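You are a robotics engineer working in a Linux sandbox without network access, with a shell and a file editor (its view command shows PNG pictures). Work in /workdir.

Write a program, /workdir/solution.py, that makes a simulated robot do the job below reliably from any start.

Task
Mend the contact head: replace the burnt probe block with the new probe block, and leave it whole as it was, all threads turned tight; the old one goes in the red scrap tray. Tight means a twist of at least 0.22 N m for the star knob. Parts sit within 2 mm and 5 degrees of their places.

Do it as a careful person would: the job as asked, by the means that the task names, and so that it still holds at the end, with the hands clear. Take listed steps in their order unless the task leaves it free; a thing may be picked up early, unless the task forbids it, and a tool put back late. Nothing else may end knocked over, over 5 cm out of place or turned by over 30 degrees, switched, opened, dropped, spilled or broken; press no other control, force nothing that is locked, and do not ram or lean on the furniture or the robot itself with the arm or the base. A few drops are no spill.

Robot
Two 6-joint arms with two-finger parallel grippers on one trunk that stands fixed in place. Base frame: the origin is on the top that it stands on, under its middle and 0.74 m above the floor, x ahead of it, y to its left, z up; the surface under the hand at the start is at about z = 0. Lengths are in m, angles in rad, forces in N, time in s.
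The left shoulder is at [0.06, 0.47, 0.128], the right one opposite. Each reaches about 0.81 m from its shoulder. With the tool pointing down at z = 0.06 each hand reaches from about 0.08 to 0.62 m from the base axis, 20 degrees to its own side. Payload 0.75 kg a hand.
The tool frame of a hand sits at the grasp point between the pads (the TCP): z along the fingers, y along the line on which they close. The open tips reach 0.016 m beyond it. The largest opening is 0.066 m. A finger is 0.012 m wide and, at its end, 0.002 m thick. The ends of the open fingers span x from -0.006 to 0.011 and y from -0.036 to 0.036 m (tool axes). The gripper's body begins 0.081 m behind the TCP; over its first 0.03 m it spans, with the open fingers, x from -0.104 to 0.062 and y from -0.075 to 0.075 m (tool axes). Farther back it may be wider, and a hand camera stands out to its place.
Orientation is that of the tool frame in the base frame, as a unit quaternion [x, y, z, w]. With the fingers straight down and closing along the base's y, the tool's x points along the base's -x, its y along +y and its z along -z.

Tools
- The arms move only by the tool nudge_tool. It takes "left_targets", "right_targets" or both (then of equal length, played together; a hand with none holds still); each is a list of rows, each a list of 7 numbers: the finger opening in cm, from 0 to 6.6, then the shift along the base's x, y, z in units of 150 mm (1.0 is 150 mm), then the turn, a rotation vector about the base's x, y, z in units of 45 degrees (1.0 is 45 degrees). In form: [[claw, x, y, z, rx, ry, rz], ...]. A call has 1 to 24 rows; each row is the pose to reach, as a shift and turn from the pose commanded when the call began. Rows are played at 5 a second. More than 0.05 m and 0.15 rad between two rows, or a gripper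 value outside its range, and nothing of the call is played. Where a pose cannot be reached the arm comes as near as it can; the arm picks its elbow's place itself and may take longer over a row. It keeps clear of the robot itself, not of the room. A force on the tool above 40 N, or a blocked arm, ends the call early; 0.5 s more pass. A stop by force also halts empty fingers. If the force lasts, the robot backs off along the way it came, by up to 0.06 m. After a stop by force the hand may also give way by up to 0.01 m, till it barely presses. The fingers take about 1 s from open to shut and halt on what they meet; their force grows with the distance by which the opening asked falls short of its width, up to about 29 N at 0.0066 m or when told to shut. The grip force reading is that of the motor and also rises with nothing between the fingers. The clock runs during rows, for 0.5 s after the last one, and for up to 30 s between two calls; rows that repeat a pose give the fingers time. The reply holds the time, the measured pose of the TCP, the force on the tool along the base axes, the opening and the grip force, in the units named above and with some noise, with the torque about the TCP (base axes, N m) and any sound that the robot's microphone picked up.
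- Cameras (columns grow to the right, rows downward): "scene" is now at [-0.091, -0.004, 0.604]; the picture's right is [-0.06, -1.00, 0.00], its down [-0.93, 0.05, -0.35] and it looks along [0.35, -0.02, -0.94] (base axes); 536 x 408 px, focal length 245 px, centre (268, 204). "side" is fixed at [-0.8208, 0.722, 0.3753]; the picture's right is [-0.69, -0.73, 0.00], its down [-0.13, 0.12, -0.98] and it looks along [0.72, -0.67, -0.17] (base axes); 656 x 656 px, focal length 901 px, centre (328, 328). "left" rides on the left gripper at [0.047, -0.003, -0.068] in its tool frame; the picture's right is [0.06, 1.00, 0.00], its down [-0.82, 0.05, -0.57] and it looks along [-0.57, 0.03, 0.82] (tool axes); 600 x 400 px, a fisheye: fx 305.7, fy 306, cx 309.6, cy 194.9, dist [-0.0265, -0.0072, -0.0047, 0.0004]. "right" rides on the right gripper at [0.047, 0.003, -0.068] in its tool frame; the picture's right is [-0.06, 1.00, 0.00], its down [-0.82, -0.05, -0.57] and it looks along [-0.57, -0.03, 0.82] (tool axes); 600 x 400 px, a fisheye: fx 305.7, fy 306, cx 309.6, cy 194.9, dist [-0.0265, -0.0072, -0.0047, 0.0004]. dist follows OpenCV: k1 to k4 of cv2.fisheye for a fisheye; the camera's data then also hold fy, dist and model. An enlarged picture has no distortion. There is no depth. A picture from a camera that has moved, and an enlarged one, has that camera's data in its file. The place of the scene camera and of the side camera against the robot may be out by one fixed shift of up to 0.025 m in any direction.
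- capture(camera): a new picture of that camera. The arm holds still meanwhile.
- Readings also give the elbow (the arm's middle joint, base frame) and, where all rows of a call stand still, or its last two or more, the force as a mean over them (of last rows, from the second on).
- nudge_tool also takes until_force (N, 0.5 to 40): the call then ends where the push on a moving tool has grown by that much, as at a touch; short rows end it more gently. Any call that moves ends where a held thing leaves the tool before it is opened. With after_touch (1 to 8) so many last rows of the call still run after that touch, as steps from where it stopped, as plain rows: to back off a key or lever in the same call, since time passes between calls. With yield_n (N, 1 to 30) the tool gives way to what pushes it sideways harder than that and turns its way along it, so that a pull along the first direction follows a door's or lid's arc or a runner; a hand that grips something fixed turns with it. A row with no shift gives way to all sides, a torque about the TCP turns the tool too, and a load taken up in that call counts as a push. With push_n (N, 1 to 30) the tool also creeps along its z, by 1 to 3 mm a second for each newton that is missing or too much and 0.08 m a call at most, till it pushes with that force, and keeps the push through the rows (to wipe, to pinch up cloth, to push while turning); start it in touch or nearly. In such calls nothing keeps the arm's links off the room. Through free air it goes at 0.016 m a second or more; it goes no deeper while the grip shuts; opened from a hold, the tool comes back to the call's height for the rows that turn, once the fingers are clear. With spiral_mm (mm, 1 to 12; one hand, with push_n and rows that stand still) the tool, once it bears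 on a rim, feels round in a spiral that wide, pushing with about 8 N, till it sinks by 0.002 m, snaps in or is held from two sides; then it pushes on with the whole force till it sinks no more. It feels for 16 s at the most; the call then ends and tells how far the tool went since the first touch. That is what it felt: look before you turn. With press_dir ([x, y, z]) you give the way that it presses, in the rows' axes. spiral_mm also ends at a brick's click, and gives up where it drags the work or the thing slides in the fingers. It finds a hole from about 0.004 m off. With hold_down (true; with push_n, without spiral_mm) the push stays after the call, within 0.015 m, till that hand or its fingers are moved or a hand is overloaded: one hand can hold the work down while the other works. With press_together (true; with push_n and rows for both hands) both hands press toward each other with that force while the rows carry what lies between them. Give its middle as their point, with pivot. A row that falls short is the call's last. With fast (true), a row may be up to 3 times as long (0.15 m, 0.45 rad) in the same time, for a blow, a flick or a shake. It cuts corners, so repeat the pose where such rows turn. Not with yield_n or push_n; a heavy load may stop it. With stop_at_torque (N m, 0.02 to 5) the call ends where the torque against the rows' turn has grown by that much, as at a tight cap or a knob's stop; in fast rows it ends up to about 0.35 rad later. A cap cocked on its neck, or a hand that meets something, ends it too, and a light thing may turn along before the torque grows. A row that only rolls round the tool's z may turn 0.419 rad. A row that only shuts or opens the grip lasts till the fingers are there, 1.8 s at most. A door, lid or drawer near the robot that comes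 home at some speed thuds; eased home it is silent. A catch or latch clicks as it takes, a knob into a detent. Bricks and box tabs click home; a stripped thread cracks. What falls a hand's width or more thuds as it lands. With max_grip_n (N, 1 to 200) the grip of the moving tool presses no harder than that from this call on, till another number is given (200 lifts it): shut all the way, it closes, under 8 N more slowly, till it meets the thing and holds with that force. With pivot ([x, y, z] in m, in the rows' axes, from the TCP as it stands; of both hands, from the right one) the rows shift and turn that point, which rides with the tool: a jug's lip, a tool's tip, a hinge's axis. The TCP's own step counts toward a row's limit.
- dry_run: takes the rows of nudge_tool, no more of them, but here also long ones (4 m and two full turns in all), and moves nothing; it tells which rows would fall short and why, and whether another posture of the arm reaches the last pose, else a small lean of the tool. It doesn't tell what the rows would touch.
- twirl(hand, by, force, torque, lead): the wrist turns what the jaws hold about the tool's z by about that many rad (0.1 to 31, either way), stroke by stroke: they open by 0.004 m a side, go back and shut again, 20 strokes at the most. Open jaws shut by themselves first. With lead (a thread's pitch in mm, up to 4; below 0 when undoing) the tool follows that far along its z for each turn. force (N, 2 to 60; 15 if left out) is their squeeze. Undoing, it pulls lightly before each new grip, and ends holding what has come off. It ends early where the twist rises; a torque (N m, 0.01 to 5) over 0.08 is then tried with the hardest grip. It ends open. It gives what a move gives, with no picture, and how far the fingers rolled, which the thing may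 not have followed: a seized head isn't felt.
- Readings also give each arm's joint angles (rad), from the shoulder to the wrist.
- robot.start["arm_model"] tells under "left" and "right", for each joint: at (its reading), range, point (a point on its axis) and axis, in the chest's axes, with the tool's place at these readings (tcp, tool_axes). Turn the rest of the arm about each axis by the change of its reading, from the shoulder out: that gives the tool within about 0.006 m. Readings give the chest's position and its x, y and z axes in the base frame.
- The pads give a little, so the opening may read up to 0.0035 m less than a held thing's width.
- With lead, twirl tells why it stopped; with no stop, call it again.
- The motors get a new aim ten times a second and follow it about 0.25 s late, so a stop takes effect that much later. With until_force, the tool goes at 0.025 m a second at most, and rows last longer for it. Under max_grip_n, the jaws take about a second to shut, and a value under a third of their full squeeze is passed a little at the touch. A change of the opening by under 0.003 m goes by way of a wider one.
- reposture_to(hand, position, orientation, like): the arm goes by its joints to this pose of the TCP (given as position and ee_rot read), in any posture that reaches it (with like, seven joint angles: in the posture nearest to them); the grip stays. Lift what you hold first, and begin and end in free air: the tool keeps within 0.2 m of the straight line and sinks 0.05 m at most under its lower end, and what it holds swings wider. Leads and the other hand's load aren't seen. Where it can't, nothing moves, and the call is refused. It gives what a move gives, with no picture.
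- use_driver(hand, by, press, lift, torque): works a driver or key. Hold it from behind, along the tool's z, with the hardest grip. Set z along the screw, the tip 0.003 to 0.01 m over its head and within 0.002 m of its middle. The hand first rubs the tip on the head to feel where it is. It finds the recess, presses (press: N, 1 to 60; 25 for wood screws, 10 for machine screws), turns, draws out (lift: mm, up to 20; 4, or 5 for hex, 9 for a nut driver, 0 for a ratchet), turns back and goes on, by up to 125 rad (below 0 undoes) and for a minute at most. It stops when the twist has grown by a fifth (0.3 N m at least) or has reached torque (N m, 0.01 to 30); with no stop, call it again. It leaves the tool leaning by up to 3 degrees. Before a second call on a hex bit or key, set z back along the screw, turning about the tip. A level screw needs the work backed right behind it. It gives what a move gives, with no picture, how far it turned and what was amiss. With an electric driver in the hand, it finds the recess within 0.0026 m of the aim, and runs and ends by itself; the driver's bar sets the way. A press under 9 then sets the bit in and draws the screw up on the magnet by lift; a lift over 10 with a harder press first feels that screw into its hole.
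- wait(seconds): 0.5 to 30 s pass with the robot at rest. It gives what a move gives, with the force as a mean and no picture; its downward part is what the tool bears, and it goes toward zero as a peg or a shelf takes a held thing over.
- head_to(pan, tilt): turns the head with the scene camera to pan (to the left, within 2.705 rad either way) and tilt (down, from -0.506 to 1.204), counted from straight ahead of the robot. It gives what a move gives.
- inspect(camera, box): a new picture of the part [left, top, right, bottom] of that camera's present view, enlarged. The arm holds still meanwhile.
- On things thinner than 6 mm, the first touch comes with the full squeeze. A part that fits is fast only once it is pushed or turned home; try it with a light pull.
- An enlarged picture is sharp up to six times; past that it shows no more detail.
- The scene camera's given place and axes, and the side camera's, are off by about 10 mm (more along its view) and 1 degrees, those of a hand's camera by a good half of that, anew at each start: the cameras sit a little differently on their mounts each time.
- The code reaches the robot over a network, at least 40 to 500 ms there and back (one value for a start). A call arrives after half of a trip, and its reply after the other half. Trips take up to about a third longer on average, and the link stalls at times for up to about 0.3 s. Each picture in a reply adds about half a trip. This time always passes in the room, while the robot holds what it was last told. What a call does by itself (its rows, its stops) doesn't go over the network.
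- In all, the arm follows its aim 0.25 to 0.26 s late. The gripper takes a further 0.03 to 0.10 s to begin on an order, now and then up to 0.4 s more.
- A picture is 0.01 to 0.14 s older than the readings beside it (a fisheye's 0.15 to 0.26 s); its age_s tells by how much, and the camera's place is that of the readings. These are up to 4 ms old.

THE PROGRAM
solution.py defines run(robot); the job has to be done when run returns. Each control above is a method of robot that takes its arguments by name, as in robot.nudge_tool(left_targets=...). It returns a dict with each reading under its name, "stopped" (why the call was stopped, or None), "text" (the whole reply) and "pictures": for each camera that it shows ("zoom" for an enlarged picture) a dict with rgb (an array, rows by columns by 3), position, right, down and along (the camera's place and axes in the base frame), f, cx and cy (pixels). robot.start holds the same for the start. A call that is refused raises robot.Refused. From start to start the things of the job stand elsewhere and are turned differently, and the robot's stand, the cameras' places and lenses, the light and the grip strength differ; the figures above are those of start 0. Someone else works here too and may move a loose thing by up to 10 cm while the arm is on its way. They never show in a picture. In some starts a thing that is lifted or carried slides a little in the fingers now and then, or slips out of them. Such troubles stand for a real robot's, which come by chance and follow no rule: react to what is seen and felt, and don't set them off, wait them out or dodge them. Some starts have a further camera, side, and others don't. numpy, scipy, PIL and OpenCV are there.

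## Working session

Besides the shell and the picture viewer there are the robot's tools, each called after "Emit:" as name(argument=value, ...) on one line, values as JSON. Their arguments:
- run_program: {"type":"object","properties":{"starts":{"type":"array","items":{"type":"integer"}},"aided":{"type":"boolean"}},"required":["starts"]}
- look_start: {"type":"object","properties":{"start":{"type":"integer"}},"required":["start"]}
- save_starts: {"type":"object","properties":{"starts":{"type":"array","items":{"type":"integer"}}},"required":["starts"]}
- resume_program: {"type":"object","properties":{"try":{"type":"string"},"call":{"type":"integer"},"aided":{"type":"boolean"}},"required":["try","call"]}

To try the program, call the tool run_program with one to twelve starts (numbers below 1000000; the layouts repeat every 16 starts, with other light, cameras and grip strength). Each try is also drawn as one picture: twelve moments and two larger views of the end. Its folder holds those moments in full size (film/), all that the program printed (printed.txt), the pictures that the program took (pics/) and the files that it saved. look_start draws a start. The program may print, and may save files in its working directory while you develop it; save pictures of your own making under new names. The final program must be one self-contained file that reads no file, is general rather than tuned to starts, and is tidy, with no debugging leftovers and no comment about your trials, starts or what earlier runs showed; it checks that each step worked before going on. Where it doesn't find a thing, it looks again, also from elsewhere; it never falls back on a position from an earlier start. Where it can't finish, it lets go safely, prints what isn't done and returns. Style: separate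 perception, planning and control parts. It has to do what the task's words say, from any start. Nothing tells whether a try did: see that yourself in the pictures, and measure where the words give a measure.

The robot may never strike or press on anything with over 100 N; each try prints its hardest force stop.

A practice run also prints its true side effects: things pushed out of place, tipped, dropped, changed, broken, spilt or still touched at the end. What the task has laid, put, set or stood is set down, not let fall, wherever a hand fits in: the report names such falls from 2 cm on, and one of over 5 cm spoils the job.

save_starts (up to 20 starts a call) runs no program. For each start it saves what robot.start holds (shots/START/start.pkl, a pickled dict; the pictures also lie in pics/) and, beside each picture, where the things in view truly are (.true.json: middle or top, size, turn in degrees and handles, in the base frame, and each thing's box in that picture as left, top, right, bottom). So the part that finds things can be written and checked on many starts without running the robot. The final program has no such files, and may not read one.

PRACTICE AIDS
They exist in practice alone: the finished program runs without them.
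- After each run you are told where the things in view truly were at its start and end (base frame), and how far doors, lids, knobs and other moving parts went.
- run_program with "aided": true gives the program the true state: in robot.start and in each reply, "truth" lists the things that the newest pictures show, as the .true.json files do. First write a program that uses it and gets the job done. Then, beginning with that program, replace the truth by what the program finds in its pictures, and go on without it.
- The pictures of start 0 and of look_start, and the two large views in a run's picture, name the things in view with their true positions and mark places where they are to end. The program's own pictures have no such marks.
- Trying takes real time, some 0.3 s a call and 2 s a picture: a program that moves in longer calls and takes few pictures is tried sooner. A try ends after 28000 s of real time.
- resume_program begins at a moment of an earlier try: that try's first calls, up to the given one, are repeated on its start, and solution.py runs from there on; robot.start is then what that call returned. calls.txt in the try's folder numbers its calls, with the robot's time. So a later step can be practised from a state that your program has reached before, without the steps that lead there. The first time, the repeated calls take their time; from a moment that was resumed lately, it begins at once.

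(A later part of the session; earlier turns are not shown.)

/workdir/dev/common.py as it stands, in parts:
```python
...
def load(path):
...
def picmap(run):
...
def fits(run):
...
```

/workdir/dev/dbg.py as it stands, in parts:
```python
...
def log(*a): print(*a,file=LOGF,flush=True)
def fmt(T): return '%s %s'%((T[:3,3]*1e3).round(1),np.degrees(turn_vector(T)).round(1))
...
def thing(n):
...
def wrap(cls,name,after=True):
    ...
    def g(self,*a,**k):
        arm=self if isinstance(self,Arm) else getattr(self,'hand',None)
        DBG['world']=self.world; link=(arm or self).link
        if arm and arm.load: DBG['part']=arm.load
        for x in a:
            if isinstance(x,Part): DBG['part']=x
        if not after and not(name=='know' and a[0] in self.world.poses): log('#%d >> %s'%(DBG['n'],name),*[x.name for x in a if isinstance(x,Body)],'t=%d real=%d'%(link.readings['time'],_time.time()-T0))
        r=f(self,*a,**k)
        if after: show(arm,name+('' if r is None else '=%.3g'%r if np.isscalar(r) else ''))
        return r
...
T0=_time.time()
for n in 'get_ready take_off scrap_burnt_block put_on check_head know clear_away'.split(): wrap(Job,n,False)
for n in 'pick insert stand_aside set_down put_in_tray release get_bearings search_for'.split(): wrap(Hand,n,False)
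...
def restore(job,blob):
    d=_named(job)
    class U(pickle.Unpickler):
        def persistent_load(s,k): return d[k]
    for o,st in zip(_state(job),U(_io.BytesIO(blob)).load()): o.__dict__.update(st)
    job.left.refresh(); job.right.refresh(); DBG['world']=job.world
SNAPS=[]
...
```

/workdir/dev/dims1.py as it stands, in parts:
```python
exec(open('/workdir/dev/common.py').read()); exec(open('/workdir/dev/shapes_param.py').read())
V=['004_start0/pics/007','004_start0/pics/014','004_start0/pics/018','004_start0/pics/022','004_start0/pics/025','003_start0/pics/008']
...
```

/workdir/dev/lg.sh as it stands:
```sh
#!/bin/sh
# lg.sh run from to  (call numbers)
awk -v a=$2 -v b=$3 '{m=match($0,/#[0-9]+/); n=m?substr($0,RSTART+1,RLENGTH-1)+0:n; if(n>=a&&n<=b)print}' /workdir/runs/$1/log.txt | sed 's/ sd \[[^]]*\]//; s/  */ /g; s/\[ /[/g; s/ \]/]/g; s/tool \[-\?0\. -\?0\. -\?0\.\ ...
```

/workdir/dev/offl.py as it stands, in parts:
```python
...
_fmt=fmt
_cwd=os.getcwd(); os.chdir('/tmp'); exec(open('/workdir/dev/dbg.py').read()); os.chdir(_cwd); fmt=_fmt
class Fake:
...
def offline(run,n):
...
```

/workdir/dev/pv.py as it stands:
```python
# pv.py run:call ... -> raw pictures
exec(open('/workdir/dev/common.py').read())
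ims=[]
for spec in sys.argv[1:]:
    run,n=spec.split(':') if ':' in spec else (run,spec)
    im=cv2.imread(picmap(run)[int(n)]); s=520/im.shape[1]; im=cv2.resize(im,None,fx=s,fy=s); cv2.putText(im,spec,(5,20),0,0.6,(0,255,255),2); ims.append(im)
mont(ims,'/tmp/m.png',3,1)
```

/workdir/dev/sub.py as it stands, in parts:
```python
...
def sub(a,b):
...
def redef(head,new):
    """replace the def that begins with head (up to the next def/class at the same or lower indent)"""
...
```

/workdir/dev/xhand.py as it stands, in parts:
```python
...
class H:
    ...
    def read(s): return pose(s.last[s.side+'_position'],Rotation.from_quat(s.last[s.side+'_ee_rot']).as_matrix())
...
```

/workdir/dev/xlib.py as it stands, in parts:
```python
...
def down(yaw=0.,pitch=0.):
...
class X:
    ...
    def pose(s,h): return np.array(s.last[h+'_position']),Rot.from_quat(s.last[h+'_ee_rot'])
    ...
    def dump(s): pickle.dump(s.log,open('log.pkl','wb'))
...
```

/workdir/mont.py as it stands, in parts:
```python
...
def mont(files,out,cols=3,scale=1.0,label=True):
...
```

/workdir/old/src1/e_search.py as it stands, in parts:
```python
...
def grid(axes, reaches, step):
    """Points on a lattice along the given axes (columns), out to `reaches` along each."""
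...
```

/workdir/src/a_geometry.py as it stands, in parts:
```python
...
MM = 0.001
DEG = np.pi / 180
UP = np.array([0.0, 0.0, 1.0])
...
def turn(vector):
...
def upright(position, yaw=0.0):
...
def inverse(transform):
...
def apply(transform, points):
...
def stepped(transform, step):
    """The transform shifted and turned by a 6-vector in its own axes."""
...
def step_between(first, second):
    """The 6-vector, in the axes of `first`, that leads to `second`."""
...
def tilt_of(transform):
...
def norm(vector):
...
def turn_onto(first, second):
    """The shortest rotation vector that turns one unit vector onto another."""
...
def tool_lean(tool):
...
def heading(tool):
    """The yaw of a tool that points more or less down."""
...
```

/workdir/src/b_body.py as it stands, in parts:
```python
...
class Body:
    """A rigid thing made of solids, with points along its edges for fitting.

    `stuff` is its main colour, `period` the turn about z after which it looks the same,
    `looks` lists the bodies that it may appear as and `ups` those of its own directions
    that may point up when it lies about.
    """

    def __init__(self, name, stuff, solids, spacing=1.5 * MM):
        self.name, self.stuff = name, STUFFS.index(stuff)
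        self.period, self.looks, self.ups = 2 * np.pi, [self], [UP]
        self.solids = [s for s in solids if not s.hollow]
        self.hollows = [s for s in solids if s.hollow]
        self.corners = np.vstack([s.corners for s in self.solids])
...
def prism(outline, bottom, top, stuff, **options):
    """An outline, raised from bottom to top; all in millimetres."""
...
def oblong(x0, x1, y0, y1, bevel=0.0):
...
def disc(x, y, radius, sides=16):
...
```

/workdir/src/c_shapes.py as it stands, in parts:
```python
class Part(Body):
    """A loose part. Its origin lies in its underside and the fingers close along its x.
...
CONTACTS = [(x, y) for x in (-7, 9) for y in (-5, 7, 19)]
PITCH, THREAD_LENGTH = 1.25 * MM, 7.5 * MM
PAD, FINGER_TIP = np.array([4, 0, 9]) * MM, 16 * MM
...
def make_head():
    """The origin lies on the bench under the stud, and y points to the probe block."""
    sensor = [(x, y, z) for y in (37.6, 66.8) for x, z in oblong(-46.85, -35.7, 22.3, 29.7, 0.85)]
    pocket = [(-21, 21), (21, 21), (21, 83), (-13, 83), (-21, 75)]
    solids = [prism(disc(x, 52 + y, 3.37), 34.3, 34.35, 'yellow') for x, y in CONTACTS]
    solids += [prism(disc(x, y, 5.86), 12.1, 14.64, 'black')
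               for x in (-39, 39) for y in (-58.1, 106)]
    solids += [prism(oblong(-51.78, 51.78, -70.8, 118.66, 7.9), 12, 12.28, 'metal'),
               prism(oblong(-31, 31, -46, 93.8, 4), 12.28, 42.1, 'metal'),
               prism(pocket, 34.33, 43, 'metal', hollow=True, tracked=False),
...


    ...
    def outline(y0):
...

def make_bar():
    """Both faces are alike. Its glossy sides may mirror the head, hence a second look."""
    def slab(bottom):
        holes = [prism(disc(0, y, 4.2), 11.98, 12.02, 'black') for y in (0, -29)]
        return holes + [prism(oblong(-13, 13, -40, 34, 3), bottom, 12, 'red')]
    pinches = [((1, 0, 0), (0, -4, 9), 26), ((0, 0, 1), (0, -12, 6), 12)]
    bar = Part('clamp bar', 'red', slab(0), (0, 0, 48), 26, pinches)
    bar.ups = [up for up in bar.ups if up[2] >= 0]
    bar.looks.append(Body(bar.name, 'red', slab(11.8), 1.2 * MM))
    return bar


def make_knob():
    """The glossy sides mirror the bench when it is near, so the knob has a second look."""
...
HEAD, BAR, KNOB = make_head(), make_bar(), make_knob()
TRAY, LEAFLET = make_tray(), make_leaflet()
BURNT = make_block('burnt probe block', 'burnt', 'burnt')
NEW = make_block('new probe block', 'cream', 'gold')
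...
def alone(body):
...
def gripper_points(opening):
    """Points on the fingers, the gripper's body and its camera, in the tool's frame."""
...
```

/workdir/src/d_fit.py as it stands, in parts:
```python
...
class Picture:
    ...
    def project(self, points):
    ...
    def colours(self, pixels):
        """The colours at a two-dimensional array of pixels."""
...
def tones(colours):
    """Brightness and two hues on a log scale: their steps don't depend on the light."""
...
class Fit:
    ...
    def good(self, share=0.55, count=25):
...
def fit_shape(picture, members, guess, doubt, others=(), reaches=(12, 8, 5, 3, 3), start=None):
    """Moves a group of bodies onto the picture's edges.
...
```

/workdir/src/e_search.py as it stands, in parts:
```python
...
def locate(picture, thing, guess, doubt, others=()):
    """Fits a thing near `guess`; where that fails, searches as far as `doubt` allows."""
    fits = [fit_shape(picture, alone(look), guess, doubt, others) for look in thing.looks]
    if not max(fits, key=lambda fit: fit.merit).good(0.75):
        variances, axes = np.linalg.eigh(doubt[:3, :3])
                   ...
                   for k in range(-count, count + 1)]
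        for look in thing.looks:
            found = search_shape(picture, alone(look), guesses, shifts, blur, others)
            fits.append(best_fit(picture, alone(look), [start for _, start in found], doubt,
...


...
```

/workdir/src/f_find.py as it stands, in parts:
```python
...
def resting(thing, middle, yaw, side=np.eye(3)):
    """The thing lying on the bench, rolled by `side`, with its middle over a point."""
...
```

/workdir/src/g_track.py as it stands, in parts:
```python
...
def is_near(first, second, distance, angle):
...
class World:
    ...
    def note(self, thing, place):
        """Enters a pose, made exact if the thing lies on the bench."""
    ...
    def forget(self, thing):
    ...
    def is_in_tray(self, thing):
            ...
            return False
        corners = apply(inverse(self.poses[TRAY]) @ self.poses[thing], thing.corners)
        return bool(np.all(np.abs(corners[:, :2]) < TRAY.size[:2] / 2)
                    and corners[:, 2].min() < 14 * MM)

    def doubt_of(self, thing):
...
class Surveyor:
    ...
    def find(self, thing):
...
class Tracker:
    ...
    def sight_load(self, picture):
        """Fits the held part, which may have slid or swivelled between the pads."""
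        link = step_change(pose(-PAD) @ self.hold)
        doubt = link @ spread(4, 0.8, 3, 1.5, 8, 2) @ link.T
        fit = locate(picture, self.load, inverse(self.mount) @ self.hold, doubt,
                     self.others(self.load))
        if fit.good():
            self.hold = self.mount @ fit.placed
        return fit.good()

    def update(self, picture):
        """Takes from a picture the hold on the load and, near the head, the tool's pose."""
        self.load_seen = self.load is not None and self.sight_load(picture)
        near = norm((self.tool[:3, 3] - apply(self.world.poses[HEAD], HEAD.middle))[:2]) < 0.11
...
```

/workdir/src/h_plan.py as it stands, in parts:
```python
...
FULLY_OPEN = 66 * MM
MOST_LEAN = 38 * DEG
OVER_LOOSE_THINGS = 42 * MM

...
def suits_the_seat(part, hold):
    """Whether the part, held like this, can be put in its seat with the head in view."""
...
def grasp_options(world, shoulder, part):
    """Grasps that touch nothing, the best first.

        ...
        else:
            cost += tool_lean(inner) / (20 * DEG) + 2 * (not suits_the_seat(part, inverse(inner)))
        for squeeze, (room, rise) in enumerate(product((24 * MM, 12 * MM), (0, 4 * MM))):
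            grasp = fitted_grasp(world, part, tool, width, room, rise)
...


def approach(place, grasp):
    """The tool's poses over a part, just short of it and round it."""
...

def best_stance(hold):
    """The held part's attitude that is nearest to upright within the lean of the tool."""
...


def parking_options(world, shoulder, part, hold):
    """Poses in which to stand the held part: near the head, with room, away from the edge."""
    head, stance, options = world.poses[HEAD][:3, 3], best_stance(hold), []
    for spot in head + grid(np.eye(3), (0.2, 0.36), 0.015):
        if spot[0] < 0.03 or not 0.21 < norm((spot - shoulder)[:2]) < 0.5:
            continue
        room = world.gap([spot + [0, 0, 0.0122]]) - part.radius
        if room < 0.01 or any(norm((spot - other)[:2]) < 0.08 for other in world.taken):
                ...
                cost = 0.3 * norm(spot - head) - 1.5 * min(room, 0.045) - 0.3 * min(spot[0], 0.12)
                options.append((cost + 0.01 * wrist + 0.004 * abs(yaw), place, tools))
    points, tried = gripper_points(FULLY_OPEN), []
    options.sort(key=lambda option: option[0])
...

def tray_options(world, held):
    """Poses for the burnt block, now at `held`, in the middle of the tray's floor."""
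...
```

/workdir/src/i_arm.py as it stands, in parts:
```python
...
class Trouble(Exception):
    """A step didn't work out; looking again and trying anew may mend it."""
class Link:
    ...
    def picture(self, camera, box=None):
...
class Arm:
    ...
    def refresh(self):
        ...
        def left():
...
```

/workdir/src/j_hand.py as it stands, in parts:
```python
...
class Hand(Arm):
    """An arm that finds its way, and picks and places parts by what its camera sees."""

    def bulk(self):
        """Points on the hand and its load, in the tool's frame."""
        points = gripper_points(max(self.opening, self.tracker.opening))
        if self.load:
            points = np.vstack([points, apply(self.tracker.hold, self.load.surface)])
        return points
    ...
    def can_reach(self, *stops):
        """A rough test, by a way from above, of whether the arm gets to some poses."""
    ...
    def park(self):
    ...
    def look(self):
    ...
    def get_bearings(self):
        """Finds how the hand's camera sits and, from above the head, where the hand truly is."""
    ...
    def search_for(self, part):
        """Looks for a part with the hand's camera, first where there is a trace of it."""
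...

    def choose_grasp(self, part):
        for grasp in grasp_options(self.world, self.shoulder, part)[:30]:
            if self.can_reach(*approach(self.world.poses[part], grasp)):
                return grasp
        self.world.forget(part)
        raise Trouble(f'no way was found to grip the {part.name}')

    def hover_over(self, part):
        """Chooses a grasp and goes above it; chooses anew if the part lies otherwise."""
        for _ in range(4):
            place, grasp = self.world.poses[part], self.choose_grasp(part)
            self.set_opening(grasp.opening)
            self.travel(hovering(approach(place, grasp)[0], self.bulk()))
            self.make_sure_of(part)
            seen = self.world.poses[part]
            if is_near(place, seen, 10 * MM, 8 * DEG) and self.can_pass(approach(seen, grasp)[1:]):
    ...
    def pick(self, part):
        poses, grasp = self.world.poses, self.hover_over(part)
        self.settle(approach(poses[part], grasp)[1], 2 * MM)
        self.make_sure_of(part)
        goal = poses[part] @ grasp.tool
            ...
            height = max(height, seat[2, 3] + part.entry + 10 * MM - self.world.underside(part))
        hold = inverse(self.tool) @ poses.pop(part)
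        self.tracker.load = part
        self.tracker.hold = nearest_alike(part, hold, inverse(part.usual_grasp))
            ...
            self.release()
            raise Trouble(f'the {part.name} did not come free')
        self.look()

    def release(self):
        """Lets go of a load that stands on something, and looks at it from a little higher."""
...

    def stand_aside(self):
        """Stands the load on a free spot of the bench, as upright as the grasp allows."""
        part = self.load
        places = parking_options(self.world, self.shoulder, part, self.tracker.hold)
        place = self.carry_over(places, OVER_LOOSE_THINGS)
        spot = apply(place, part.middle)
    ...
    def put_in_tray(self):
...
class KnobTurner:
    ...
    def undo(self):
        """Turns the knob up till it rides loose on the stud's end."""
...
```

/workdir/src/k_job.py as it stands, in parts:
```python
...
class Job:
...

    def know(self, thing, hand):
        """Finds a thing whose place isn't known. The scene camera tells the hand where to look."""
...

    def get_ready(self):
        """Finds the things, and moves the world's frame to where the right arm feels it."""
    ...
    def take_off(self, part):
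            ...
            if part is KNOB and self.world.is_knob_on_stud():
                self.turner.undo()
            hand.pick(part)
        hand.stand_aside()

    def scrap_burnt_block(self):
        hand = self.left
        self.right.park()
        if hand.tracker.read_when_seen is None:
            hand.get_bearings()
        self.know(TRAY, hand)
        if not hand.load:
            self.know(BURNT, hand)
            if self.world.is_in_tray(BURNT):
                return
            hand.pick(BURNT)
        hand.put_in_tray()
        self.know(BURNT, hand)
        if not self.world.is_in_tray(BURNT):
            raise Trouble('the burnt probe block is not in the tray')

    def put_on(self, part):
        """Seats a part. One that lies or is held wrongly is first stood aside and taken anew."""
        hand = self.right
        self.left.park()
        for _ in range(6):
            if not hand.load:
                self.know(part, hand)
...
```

```bash
cd /workdir; ls runs/027_start40/film | tr '\n' ' '; python3 dev/pv.py 027_start40:427 432 027_start42:571 576 027_start45:455 463;  dev/lg.sh 027_start45 425 456 | cut -c1-150
```

```text
00_0s.png 01_29s.png 02_55s.png 03_93s.png 04_132s.png 05_192s.png 06_241s.png 07_331s.png 08_450s.png 09_568s.png 10_631s.png 11_711s.png #425 travel [-87.8 -206.7 142.3] [0.6 -0.7 89.9] F[0.7 -1.2 -1.] w65.4 g0 true [40. -185. 6.] y44 t180
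 #426 match 0.90 True
 #426 recognise clamp bar 0.85 171 mid [46. -184. 5.] y43 t1 true [40. -185. 6.] y44 t180
#426 >> pick clamp bar t=462 real=602
#430 travel [-88.6 -159.4 61.1] [1. 0.5 134.7] F[-0.4 -0.7 1.] w49.3 g0 true [40. -185. 6.] y44 t180
 #431 sight bar True 0.96 190 tool [0.4 0.4 1.9] [-0.8 -0.5 -0.1] at [-88.6 -161.1 0.] [0. -0. 44.7] true [40. -185. 6.] y44 t180
 #435 sight bar True 0.94 189 tool [0.2 -0.1 -0.7] [0. 0. 0.] at [-89.3 -160.9 0.] [0. -0. 44.6] true [40. -185. 6.] y44 t180
#437 advance=0 [-89.1 -160.6 19.] [0. -0.1 134.4] F[0.4 -0.1 0.6] w49.3 g0 true [40. -185. 6.] y44 t180
 #438 sight bar True 0.94 187 tool [-0. -0.2 -0.1] [0.1 -0.2 0.] at [-89.4 -160.4 0.] [0. -0. 44.6] true [40. -185. 6.] y44 t180
#439 shut_on [-94.3 -165.4 18.1] [-0.1 0.7 135.] F[-1.7 -4.3 12.3] w25.4 g32 true [35. -190. 6.] y45 t180
#444 draw_up=1 [-94.2 -164.2 36.5] [0.2 0.2 134.9] F[0.9 0.3 -2.7] w25.4 g33 | load [-89.2 -159.1 -29.6] [0.4 -0.1 44.5] true [35. -189. 24.] y44 t179
 #445 load False 0.20 33 change [0. 0. 0.] [0. 0. 0.]
#445 >> insert t=481 real=626
#448 travel [-11.3 0.2 116.4] [0.7 -0.6 91.5] F[-0.1 -2.8 -1.3] w25.4 g33 | load [-4.1 0.7 50.4] [1.1 -0.4 1.1] true [118. -27. 105.] y2 t178
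 #449 load False 0.19 30 change [0. 0. 0.] [0. 0. 0.]
 #449 sight head True 0.79 231 tool [-0.8 -1. -0.9] [1.2 1. 0.1] 
 #451 load False 0.21 34 change [0. 0. 0.] [0. 0. 0.]
 #451 sight head True 0.87 243 tool [-0.1 1.2 0.4] [0.2 -0. 0.] 
 #455 load False 0.21 34 change [0. 0. 0.] [0. 0. 0.]
 #455 sight head True 1.00 290 tool [0.2 -0.1 -0.4] [-0.1 -0.2 -0.2] 
#455 >> stand_aside t=490 real=645
```

View /tmp/m.png

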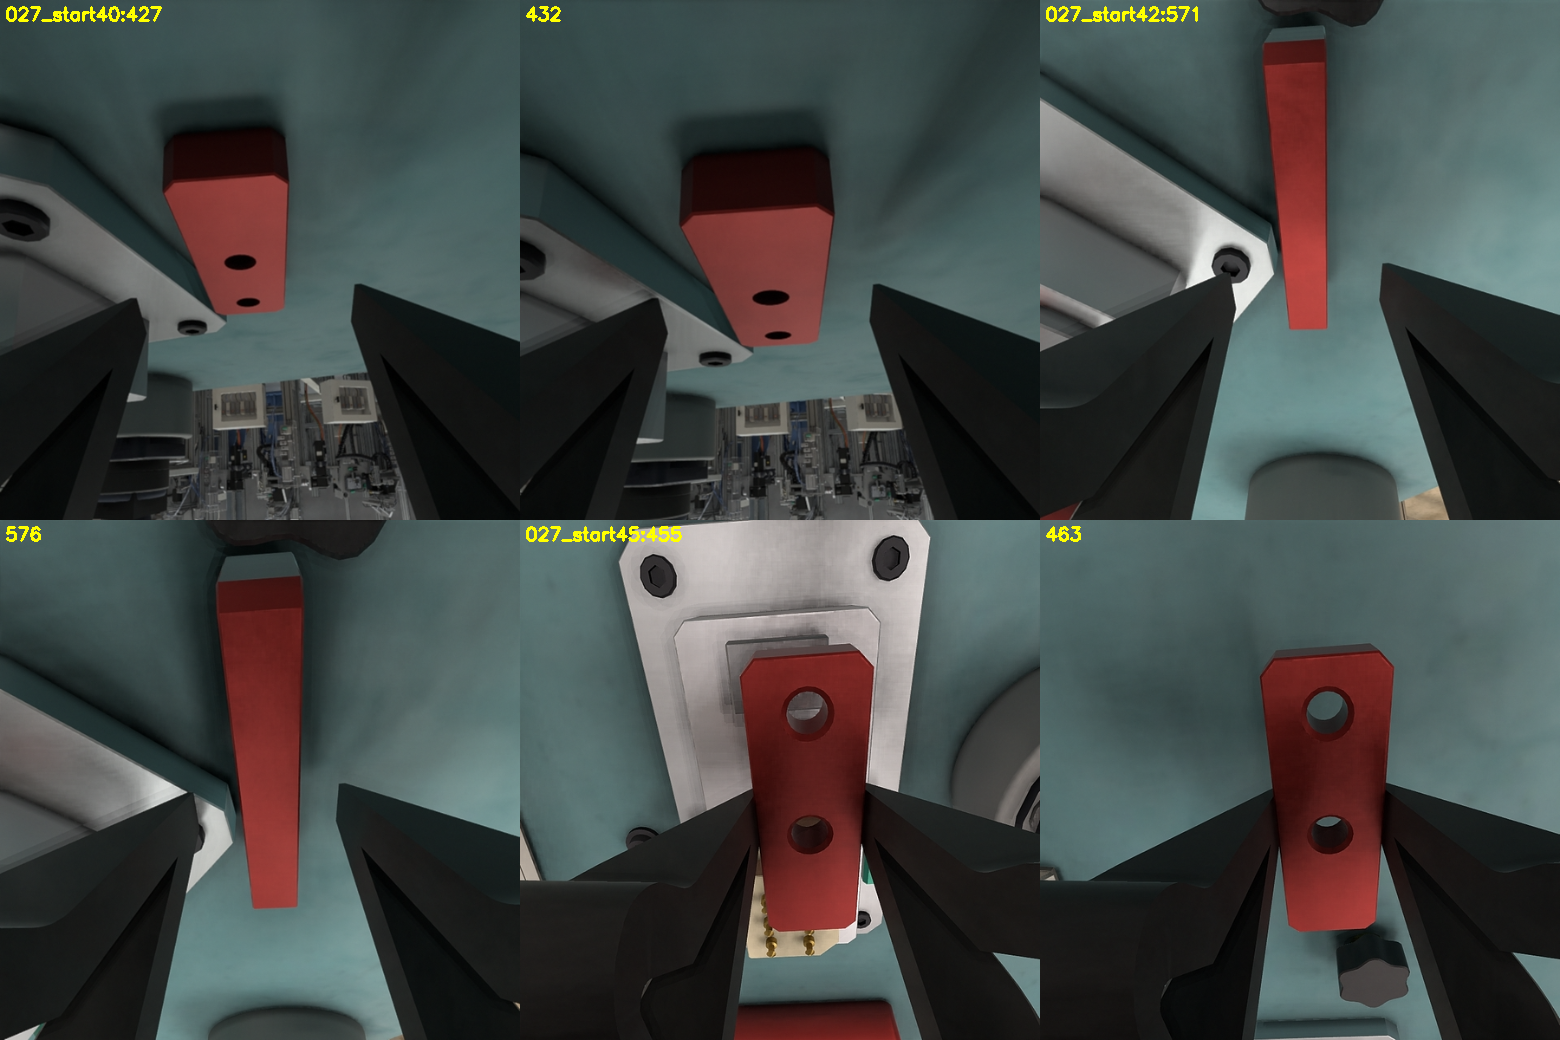

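```bash
cd /workdir; grep -E "load True" -B1 runs/027_start39/log.txt | grep -A1 "draw_up" | cut -c1-200 | head -12; python3 - <<'EOF'
exec(open('/workdir/dev/common.py').read())
ims=[]
for run,pick in (('027_start39',None),('027_start45',(445,455,463))):
    F=[f for f in fits(run) if f['thing']=='bar' and 'guess' in f and f['guess'][2,3]<0.11]
    ns=pick or [F[2]['n'],F[3]['n'],F[-3]['n']]
    for n in ns:
        im=cv2.imread(picmap(run)[n])[120:500,200:460]; im=cv2.resize(np.uint8(255*(im/255.)**0.7),None,fx=1.6,fy=1.6); cv2.putText(im,run[-2:]+':%d'%n,(5,20),0,0.7,(0,255,255),2); ims.append(im)
mont(ims,'/tmp/m.png',3,1)
EOF
```

```text
#174 draw_up=1 [ -0.3   3.  111.8] [ 0.2 -0.1 74.6] F[-0.3 -0.2 -1.4] w30.1 g34 | load [-0.6  0.3 26.9] [  0.4  -0.1 -15.7] true [179. -74. 100.] y-135 t0
   #175 load True 0.93 53 change [-0.5  0.   1. ] [ 0.3  0.  -0.2]
--
#216 draw_up=1 [ -0.4   0.1 100.8] [ 0.3  0.5 90. ] F[-0.6  0.7 -2.6] w25.4 g33 | load [ 0.   0.2 35.5] [-0.   0.1 -0.1] true [179. -76.  90.] y0 t0
   #217 load True 0.93 186 change [-0.5 -0.4  0.6] [ 0.1 -0.3  0.2]
--
#274 draw_up=1 [ 0.4 47.5 82.1] [  0.4   0.1 -90.3] F[ 0.6 -0.7 -2.3] w39.3 g33 | load [ 0.2  0.4 19.7] [ 0.3 -0.  -0. ] true [180. -22.  71.] y0 t0
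   #275 load True 0.89 162 change [ 0.1 -0.5 -0.1] [ 0.   0.1 -0.1]
--
#325 draw_up=1 [-122.1 -156.3   47.7] [ -0.3   0.1 114.7] F[ 0.2  0.9 -2.2] w39.4 g33 | load [-120.9 -210.3  -14.2] [ 0.3 -0.2 24.7] true [  55. -231.   37.] y24 t0
   #326 load True 0.92 328 change [-0.3 -0.2  0.6] [-0.1  0.  -0.1]
--
```

View /tmp/m.png

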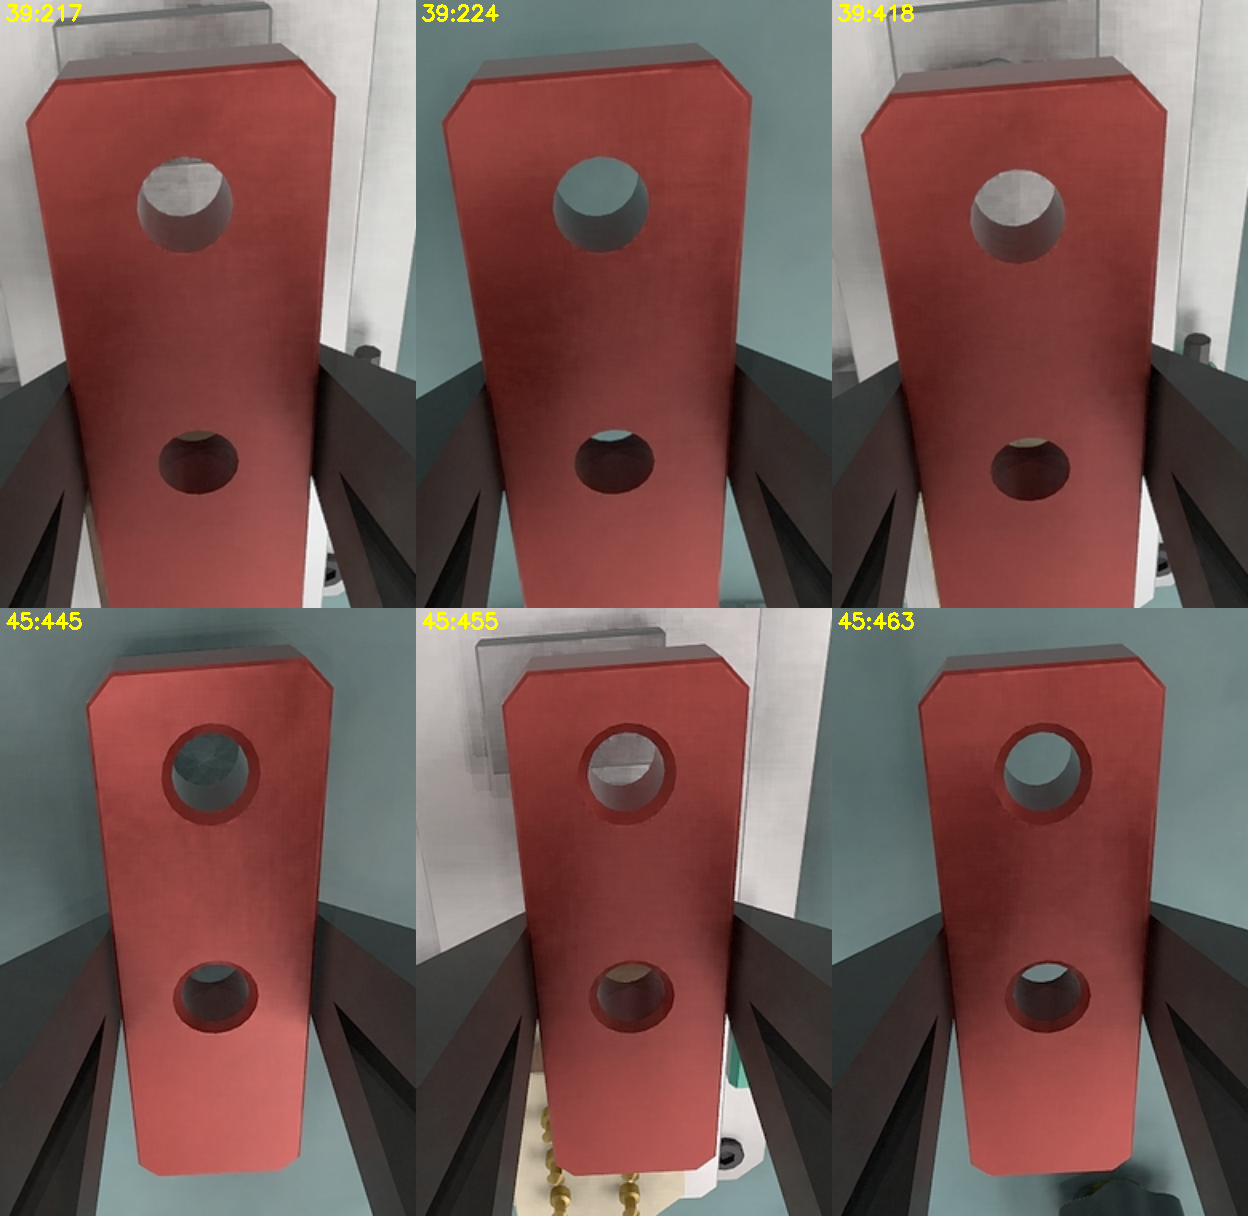

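```bash
cd /workdir; cat > /tmp/t.py <<'EOF'
exec(open('/workdir/dev/common.py').read())
import re
D=[]
for run in sorted(glob.glob('/workdir/runs/02[67]_*')):
    run=run.split('/')[-1]; tilt=None; lab={}
    for l in open(f'/workdir/runs/{run}/log.txt'):
        k=re.search(r'\| load .* t(\d+)$',l.strip())
        if k: tilt=int(k.group(1))
        k=re.search(r'#(\d+) load True',l)
        if k: lab[int(k.group(1))]=tilt
    for f in fits(run):
        if f['thing']=='bar' and 'guess' in f and f['n'] in lab and f['guess'][2,3]<0.11 and lab[f['n']] is not None:
            eye=inverse(f['placed'])[:3,3]
            if eye[2]>0.05 and abs(eye[0])<0.03: D.append((run,f['n'],lab[f['n']]>90,f['file'],f['placed']))
pickle.dump(D,open('/tmp/bars.pkl','wb')); print(len(D),sum(d[2] for d in D),sorted({d[0][-2:] for d in D if d[2]}))
def prof(pic,placed):
    r=np.arange(3.5,7.6,0.25); a=np.arange(36)*10*DEG; out=[]
    for y in (0,-29):
        P=np.stack([r[:,None]*np.cos(a),y+r[:,None]*np.sin(a),np.full((len(r),36),12.)],-1)*MM
        t=tones(pic.colours(pic.project(apply(placed,P)))); out.append(t)
    t=np.concatenate(out,1); return r,t
for flip in (False,True):
    for d in [d for d in D if d[2]==flip][::(9 if not flip else 3)]:
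        r,t=prof(load(d[3]),d[4]); g=np.linalg.norm(t[2:]-t[:-2],axis=2)
        print(flip,d[0][-2:],d[1],(np.median(g,1)*100).round().astype(int))
print(r[1:-1])
EOF
python3 /tmp/t.py
```

```text
92 40 ['32', '34', '41', '43', '44', '45', '46']
False 32 218 [11 28 42 39 26  8  3  2  2  2  2  2  2  2  2]
False 35 502 [17 33 48 25 14  5  3  3  3  3  2  2  2  2  2]
False 37 259 [22 44 68 62 35 16  5  3  2  2  2  2  2  2  2]
False 38 525 [16 62 87 54 29  6  2  2  2  1  1  2  1  1  1]
False 39 416 [10 35 55 51 24  5  3  3  2  2  2  2  2  2  2]
False 44 209 [12 33 43 37 24  7  3  2  2  2  2  2  2  2  2]
True 32 460 [17 33 55 45 52 17 11 15 10  5  4  3  3  3  3]
True 32 472 [11 20 38 37 39 14 14 20 11  5  3  2  3  2  2]
True 34 502 [14 13 16 18 19 10  9 11 16 10  3  3  2  2  2]
True 34 547 [12 26 61 50 36 11 15 24 17  5  3  3  2  2  2]
True 41 387 [16 39 67 58 48 15 18 27 15  5  2  2  2  2  2]
True 41 427 [12 25 57 40 40 14 15 28 17  7  3  3  2  2  2]
True 43 448 [21 30 38 37 40 22 17 17 12  5  3  2  2  2  2]
True 43 461 [13 17 29 30 30 24 14 17 13  6  3  2  2  2  2]
True 44 425 [13 27 47 34 25 11 13 25 15  6  3  3  2  2  2]
True 44 451 [21 30 34 31 13 12 18 28 14  6  4  3  3  3  2]
True 45 581 [12 21 54 38 34 13 18 26 22  7  4  3  2  2  2]
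True 46 493 [15 30 39 50 29 17 19 16 19  8  4  2  2  1  1]
True 46 542 [ 9 28 75 56 37  8 10 17 11  5  3  3  3  2  2]
True 46 566 [23 35 47 30 12  9 16 26 10  6  4  3  3  3  3]
[3.75 4.   4.25 4.5  4.75 5.   5.25 5.5  5.75 6.   6.25 6.5  6.75 7.   7.25]
```

```bash
cd /workdir; cat > /tmp/t.py <<'EOF'
exec(open('/workdir/dev/common.py').read())
D=pickle.load(open('/tmp/bars.pkl','rb'))
def ring(pic,placed,radii):
    P=np.array([[(x,y,12) for hole in (0,-29) for x,y in disc(0,hole,r,24)] for r in radii])*MM
    return tones(pic.colours(pic.project(apply(placed,P))))
R={False:[],True:[]}
for d in D:
    pic=load(d[3]); t=ring(pic,d[4],(5.2,6.1,7.0)); s=np.linalg.norm(np.diff(t,axis=0),axis=2); b=np.abs(np.diff(t[...,0],axis=0))
    R[d[2]].append((np.median(s[0]),np.median(s[1]),np.median(s[0])-np.median(s[1]),np.median(b[0]),np.median(b[1])))
for k in R:
    a=np.array(R[k]); print(k,'min',a.min(0),'med',np.median(a,0),'max',a.max(0))
EOF
python3 /tmp/t.py
```

```text
False min [ 0.0213  0.017  -0.003   0.0071  0.0063] med [0.0308 0.0258 0.0046 0.0114 0.0106] max [0.0463 0.039  0.0184 0.0249 0.0232]
True min [0.195  0.0223 0.1613 0.1151 0.007 ] med [0.3091 0.0352 0.2686 0.2241 0.0145] max [0.4538 0.0479 0.4159 0.3592 0.0222]
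```

```bash
cd /workdir; python3 - <<'EOF'
exec(open('/workdir/dev/sub.py').read())
# shapes
sub('''    solids += [prism(oblong(-51.78, 51.78, -70.8, 118.66, 7.9), 12, 12.28, 'metal'),
''','''    solids += [prism(plate, 12, 12.28, 'metal'), prism(plate, 0, 12, 'bench', tracked=False),
''')
sub('''    pocket = [(-21, 21), (21, 21), (21, 83), (-13, 83), (-21, 75)]
''','''    pocket = [(-21, 21), (21, 21), (21, 83), (-13, 83), (-21, 75)]
    plate = oblong(-51.78, 51.78, -70.8, 118.66, 7.9)
''')
sub('''    """The origin lies on the bench under the stud, and y points to the probe block."""
''','''    """The origin lies on the bench under the stud, and y points to the probe block.

    The sides of the base plate mirror the bench.
    """
''')
redef('def make_bar','''
def make_bar():
    """Its faces are alike in outline. The glossy sides may mirror the head: a second look."""
    def slab(bottom, faces):
        holes = [prism(disc(0, y, 4.2), z - 0.02, z + 0.02, 'black')
                 for y in BAR_HOLES for z in faces]
        return holes + [prism(oblong(-13, 13, -40, 34, 3), bottom, 12, 'red')]
    pinches = [((1, 0, 0), (0, -4, 9), 26), ((0, 0, 1), (0, -12, 6), 12)]
    bar = Part('clamp bar', 'red', slab(0, (0, 12)), (0, 0, 48), 26, pinches)
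    bar.ups = [up for up in bar.ups if up[2] >= 0]
    bar.looks.append(Body(bar.name, 'red', slab(11.8, (12,)), 1.2 * MM))
    return bar
''')
sub('''PITCH, THREAD_LENGTH =''','''BAR_HOLES, BAR_TURNED_OVER = (0, -29), pose((0, 0, 12 * MM), np.diag([-1.0, 1, -1]))
PITCH, THREAD_LENGTH =''')
sub('''    `looks` lists the bodies that it may appear as and `ups` those of its own directions
    that may point up when it lies about.
''','''    `looks` lists the bodies that it may appear as from above and `ups` those of its own
    directions that may point up when it lies about.
''')
sub('''    fits = [fit_shape(picture, alone(look), guess, doubt, others) for look in thing.looks]
''','''    looks = thing.looks if inverse(guess)[2, 3] > thing.size[2] else [thing]
    fits = [fit_shape(picture, alone(look), guess, doubt, others) for look in looks]
''')
sub('''        for look in thing.looks:
            found = search_shape''','''        for look in looks:
            found = search_shape''')
s=open('src/e_search.py').read()
open('src/e_search.py','w').write(s.rstrip('\n')+'''


def shows_countersinks(picture, placed):
    """Whether the bar's face in view has rings round its holes, as only its underside has."""
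    rings = [[(x, y, 12) for hole in BAR_HOLES for x, y in disc(0, hole, radius, 24)]
             for radius in (5.2, 6.1, 7.0)]
    tone = tones(picture.colours(picture.project(apply(placed, np.array(rings) * MM))))
    at_rim, beyond = np.median(np.linalg.norm(np.diff(tone, axis=0), axis=2), axis=1)
    return at_rim - beyond > 0.08
''')
sub('''        return bool(np.all(np.abs(corners[:, :2]) < TRAY.size[:2] / 2)
                    and corners[:, 2].min() < 14 * MM)
''','''        return bool(np.all(np.abs(corners[:, :2]) < TRAY.size[:2] / 2)
                    and corners[:, 2].min() < 14 * MM)
''')
sub('''        if fit.good():
            self.hold = self.mount @ fit.placed
        return fit.good()
''','''        if fit.good():
            self.hold = self.mount @ fit.placed
            if (self.load is BAR and BAR in self.world.traces and suits_the_seat(BAR, self.hold)
                    and shows_countersinks(picture, fit.placed)):
                self.hold = self.hold @ BAR_TURNED_OVER
        return fit.good()
''')
sub('''        """Fits the held part, which may have slid or swivelled between the pads."""
''','''        """Fits the held part, which may have slid or swivelled between the pads.

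        A bar that was once lost may also be upside down.
        """
''')

# planning
redef('def best_stance','''
def best_stance(part, hold):
    """The held part's attitude that is nearest to upright within the lean of the tool.

    A bar that is upside down is stood on its end, as it would fall back from anything else.
    """
    way = turn_onto(inverse(hold)[:3, 2], -UP)
    whole, points = max(norm(way), 1e-9), gripper_points(FULLY_OPEN)
    tilts = [max(whole - lean * DEG, 0) for lean in (38, 28, 14, 0)]
    if part is BAR and whole > 110 * DEG:
        tilts = [90 * DEG] * int(whole < 152 * DEG) + [np.pi, whole]
    for tilt in tilts:
        stance = turn(way * tilt / whole)
        tool = resting(part, (0, 0), 0, stance) @ inverse(hold)
        if apply(tool, points[points[:, 2] < -60 * MM])[:, 2].min() > 10 * MM:
            break
    return stance
''')
sub('''MOST_LEAN = 38 * DEG
''','')
sub('''            cost += tool_lean(inner) / (20 * DEG) + 2 * (not suits_the_seat(part, inverse(inner)))
''','''            cost += (tool_lean(inner) + tilt_of(best_stance(part, inverse(inner)))) / (20 * DEG)
            cost += 2 * (not suits_the_seat(part, inverse(inner)))
''')
sub('''def parking_options(world, shoulder, part, hold):
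    """Poses in which to stand the held part: near the head, with room, away from the edge."""
    head, stance, options = world.poses[HEAD][:3, 3], best_stance(hold), []
    for spot in head + grid(np.eye(3), (0.2, 0.36), 0.015):
        if spot[0] < 0.03 or not 0.21 < norm((spot - shoulder)[:2]) < 0.5:
            continue
''','''def parking_options(world, shoulder, part, hold, taker):
    """Poses in which to stand the held part: near the head, with room, away from the edge.

    `taker` is the shoulder of the arm that is to pick it up again.
    """
    head, stance, options = world.poses[HEAD][:3, 3], best_stance(part, hold), []
    for spot in head + grid(np.eye(3), (0.2, 0.36), 0.015):
        near, far = sorted(norm((spot - each)[:2]) for each in (shoulder, taker))
        if spot[0] < 0.03 or near < 0.21 or far > 0.58:
            continue
''')
sub('''                options.append((cost + 0.01 * wrist + 0.004 * abs(yaw), place, tools))
''','''                cost += 3 * max(far - 0.48, 0) + 0.01 * wrist + 0.004 * abs(yaw)
                options.append((cost, place, tools))
''')
sub('''def tray_options(world, held):''','''def lies_low(place):
    """Whether the burnt block, in this attitude, has its middle well under the tray's rim."""
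    return np.ptp(apply(place, BURNT.hull)[:, 2]) < 52 * MM


def tray_options(world, held):''')

# hand
sub('''    """An arm that finds its way, and picks and places parts by what its camera sees."""

''','''    """An arm that finds its way, and picks and places parts by what its camera sees."""

    def __init__(self, link, side, world):
        super().__init__(link, side, world)
        self.tried = []

''')
redef('def choose_grasp','''
    def choose_grasp(self, part):
        """The best grasp in reach, or None. Those that were tried twice in vain come last."""
        def failures(grasp):
            return sum(is_near(place @ grasp.tool, each, 15 * MM, 15 * DEG) for each in self.tried)
        place = self.world.poses[part]
        options = sorted(grasp_options(self.world, self.shoulder, part),
                         key=lambda grasp: failures(grasp) // 2)
        return next((each for each in options[:30] if self.can_reach(*approach(place, each))), None)
''')
sub('''            place, grasp = self.world.poses[part], self.choose_grasp(part)
''','''            place, grasp = self.world.poses[part], self.choose_grasp(part)
            if grasp is None:
                self.world.forget(part)
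                raise Trouble(f'no way was found to grip the {part.name}')
''')
sub('''        poses, grasp = self.world.poses, self.hover_over(part)
''','''        poses, grasp = self.world.poses, self.hover_over(part)
        self.tried.append(poses[part] @ grasp.tool)
''')
sub('''        hold = inverse(self.tool) @ poses.pop(part)
''','''        along_pads = step_between(poses.pop(part) @ grasp.tool, self.tool) * [1, 0, 1, 0, 1, 0]
        hold = inverse(stepped(grasp.tool, along_pads))
''')
sub('''            raise Trouble(f'the {part.name} did not come free')
        self.look()
''','''            raise Trouble(f'the {part.name} did not come free')
        self.tried.clear()
        self.look()
''')
sub('''    def stand_aside(self):
        """Stands the load on a free spot of the bench, as upright as the grasp allows."""
        part = self.load
        places = parking_options(self.world, self.shoulder, part, self.tracker.hold)
''','''    def stand_aside(self, taker=None):
        """Stands the load on a free spot of the bench, as upright as the grasp allows."""
        part, taker = self.load, taker or self
        places = parking_options(self.world, self.shoulder, part, self.tracker.hold, taker.shoulder)
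''')

# job
redef('def know(self','''
    def partner(self, hand):
        return self.left if hand is self.right else self.right

    def call_in(self, hand):
        """Makes a hand ready to work, with the other out of its way."""
        self.partner(hand).park()
        if hand.tracker.read_when_seen is None:
            hand.get_bearings()
        return hand

    def search(self, thing, hand):
        """The scene camera tells the hands where to look first; for the tray it is enough."""
        for each in self.hands:
            each.park()
        if self.surveyor.find(thing) and thing is TRAY:
            return
        if not any(self.call_in(each).search_for(thing) for each in (hand, self.partner(hand))):
            raise Trouble(f'the {thing.name} was not found')

    def know(self, thing, hand):
        """Sees to it that a thing's place is known, and that the hand can go there."""
        if self.partner(hand).load is thing:
            self.partner(hand).stand_aside(hand)
        if thing not in self.world.poses:
            self.search(thing, hand)
        self.call_in(hand)

    def fetch(self, part, hand):
        """Picks up a part. One that lies beyond the hand's reach is first brought by the other."""
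        partner, spot = self.partner(hand), self.world.poses[part][:3, 3]
        own, other = (norm((spot - each.shoulder)[:2]) for each in (hand, partner))
        if own > 0.5 and other < 0.62 and hand.choose_grasp(part) is None:
            self.call_in(partner).pick(part)
            self.know(part, hand)
        hand.pick(part)
''')
sub('''                self.turner.undo()
            hand.pick(part)
''','''                self.turner.undo()
            self.fetch(part, hand)
''')
redef('def scrap_burnt_block','''
    def scrap_burnt_block(self):
        """Lays the block in the tray. One that stands on its end is first laid flat."""
        hand, poses = self.left, self.world.poses
        for _ in range(5):
            self.know(TRAY, hand)
            if not hand.load:
                self.know(BURNT, hand)
                if self.world.is_in_tray(BURNT) and lies_low(poses[BURNT]):
                    return
                self.fetch(BURNT, hand)
            if lies_low(hand.tool @ hand.tracker.hold):
                hand.put_in_tray()
            else:
                hand.stand_aside()
        raise Trouble('the burnt probe block is not in the tray')
''')
sub('''        self.left.park()
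        for _ in range(6):
''','''        for _ in range(8):
''')
sub('''                    return
                hand.pick(part)
''','''                    return
                self.fetch(part, hand)
''')
s=open('dev/dbg.py').read()
s=s.replace("if not after and not(name=='know' and a[0] in self.world.poses):","if not after:").replace("check_head know clear_away","check_head search clear_away")
s=s.replace("def get_ready","def get_ready").replace("job.left.refresh(); job.right.refresh();","job.left.refresh(); job.right.refresh();")
open('dev/dbg.py','w').write(s)
EOF
cat src/*.py | awk 'length>100{print NR": "length}'; cat > /tmp/t.py <<'EOF'
exec(open('/workdir/dev/offl.py').read())
job=offline('027_start40',415); w=job.world; sh=job.right.shoulder
print([ (int(tool_lean(w.poses[BAR]@g.tool)/DEG),int(heading(w.poses[BAR]@g.tool)/DEG),g.opening) for g in grasp_options(w,sh,BAR)])
job=offline('027_start42',560); w=job.world
print([ (int(tool_lean(w.poses[BAR]@g.tool)/DEG),int(heading(w.poses[BAR]@g.tool)/DEG),g.opening) for g in grasp_options(w,sh,BAR)])
w.poses[BAR]=upright((0.2,-0.28,0),0.3)@BAR_TURNED_OVER
for it in range(3):
    t=time.time(); G=grasp_options(w,sh,BAR); g=G[0]; hold=inverse(g.tool); pl=w.poses.pop(BAR)
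    P=list(islice(parking_options(w,sh,BAR,hold,sh),3))
    print('tilt',tilt_of(pl)/DEG,'lean',tool_lean(pl@g.tool)/DEG,'-> tilt',tilt_of(P[0])/DEG,'lean',tool_lean(P[0]@g.tool)/DEG,fmt(P[0]),len(G),'%.1fs'%(time.time()-t))
    w.poses[BAR]=P[0]; w.note(BAR,P[0])
job=offline('027_start44',468); w=job.world; l=job.left.shoulder
g=grasp_options(w,l,KNOB)[0]; w.poses.pop(KNOB); print([ (p[:2,3]*1e3).round().tolist() for p in islice(parking_options(w,l,KNOB,inverse(g.tool),sh),6)])
for s in (33,38,39,41,43,45,46):
    S=pickle.load(open(f'/workdir/runs/027_start{s}/snaps.pkl','rb')); job=offline(f'027_start{s}',[x[0] for x in S if x[1]==4][0]); w=job.world
    print(s,[[ (p[:2,3]*1e3).round().tolist() for p in islice(parking_options(w,l,P_,inverse(P_.usual_grasp),sh),1)] for P_ in (KNOB,NEW,BAR)])
EOF
python3 /tmp/t.py
```

```text
[]
[]
tilt 179.99999914622634 lean 1.2074182745060872e-06 -> tilt 180.0 lean 8.537736462515939e-07 [ 266.6 -229.    12. ] [ 68.88 166.3   -0.  ] 2 0.4s
tilt 180.0 lean 0.0 -> tilt 180.0 lean 0.0 [ 266.6 -229.    12. ] [ 68.88 166.3   -0.  ] 1 0.3s
tilt 180.0 lean 0.0 -> tilt 180.0 lean 0.0 [ 266.6 -229.    12. ] [ 68.88 166.3   -0.  ] 1 0.3s
[[311.0, 31.0], [71.0, -119.0]]
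33 [[[250.0, 1.0]], [[235.0, 46.0]], [[232.0, 44.0]]]
38 [[[91.0, -89.0]], [[76.0, -89.0]], [[79.0, -89.0]]]
39 [[[110.0, 87.0]], [[80.0, -108.0]], [[83.0, -93.0]]]
41 [[[284.0, 32.0]], [[284.0, 47.0]], [[282.0, 45.0]]]
43 [[[249.0, 15.0]], [[234.0, 45.0]], [[232.0, 43.0]]]
45 [[[223.0, -53.0]], [], []]
46 [[[284.0, 40.0]], [[284.0, 55.0]], [[286.0, 57.0]]]
```

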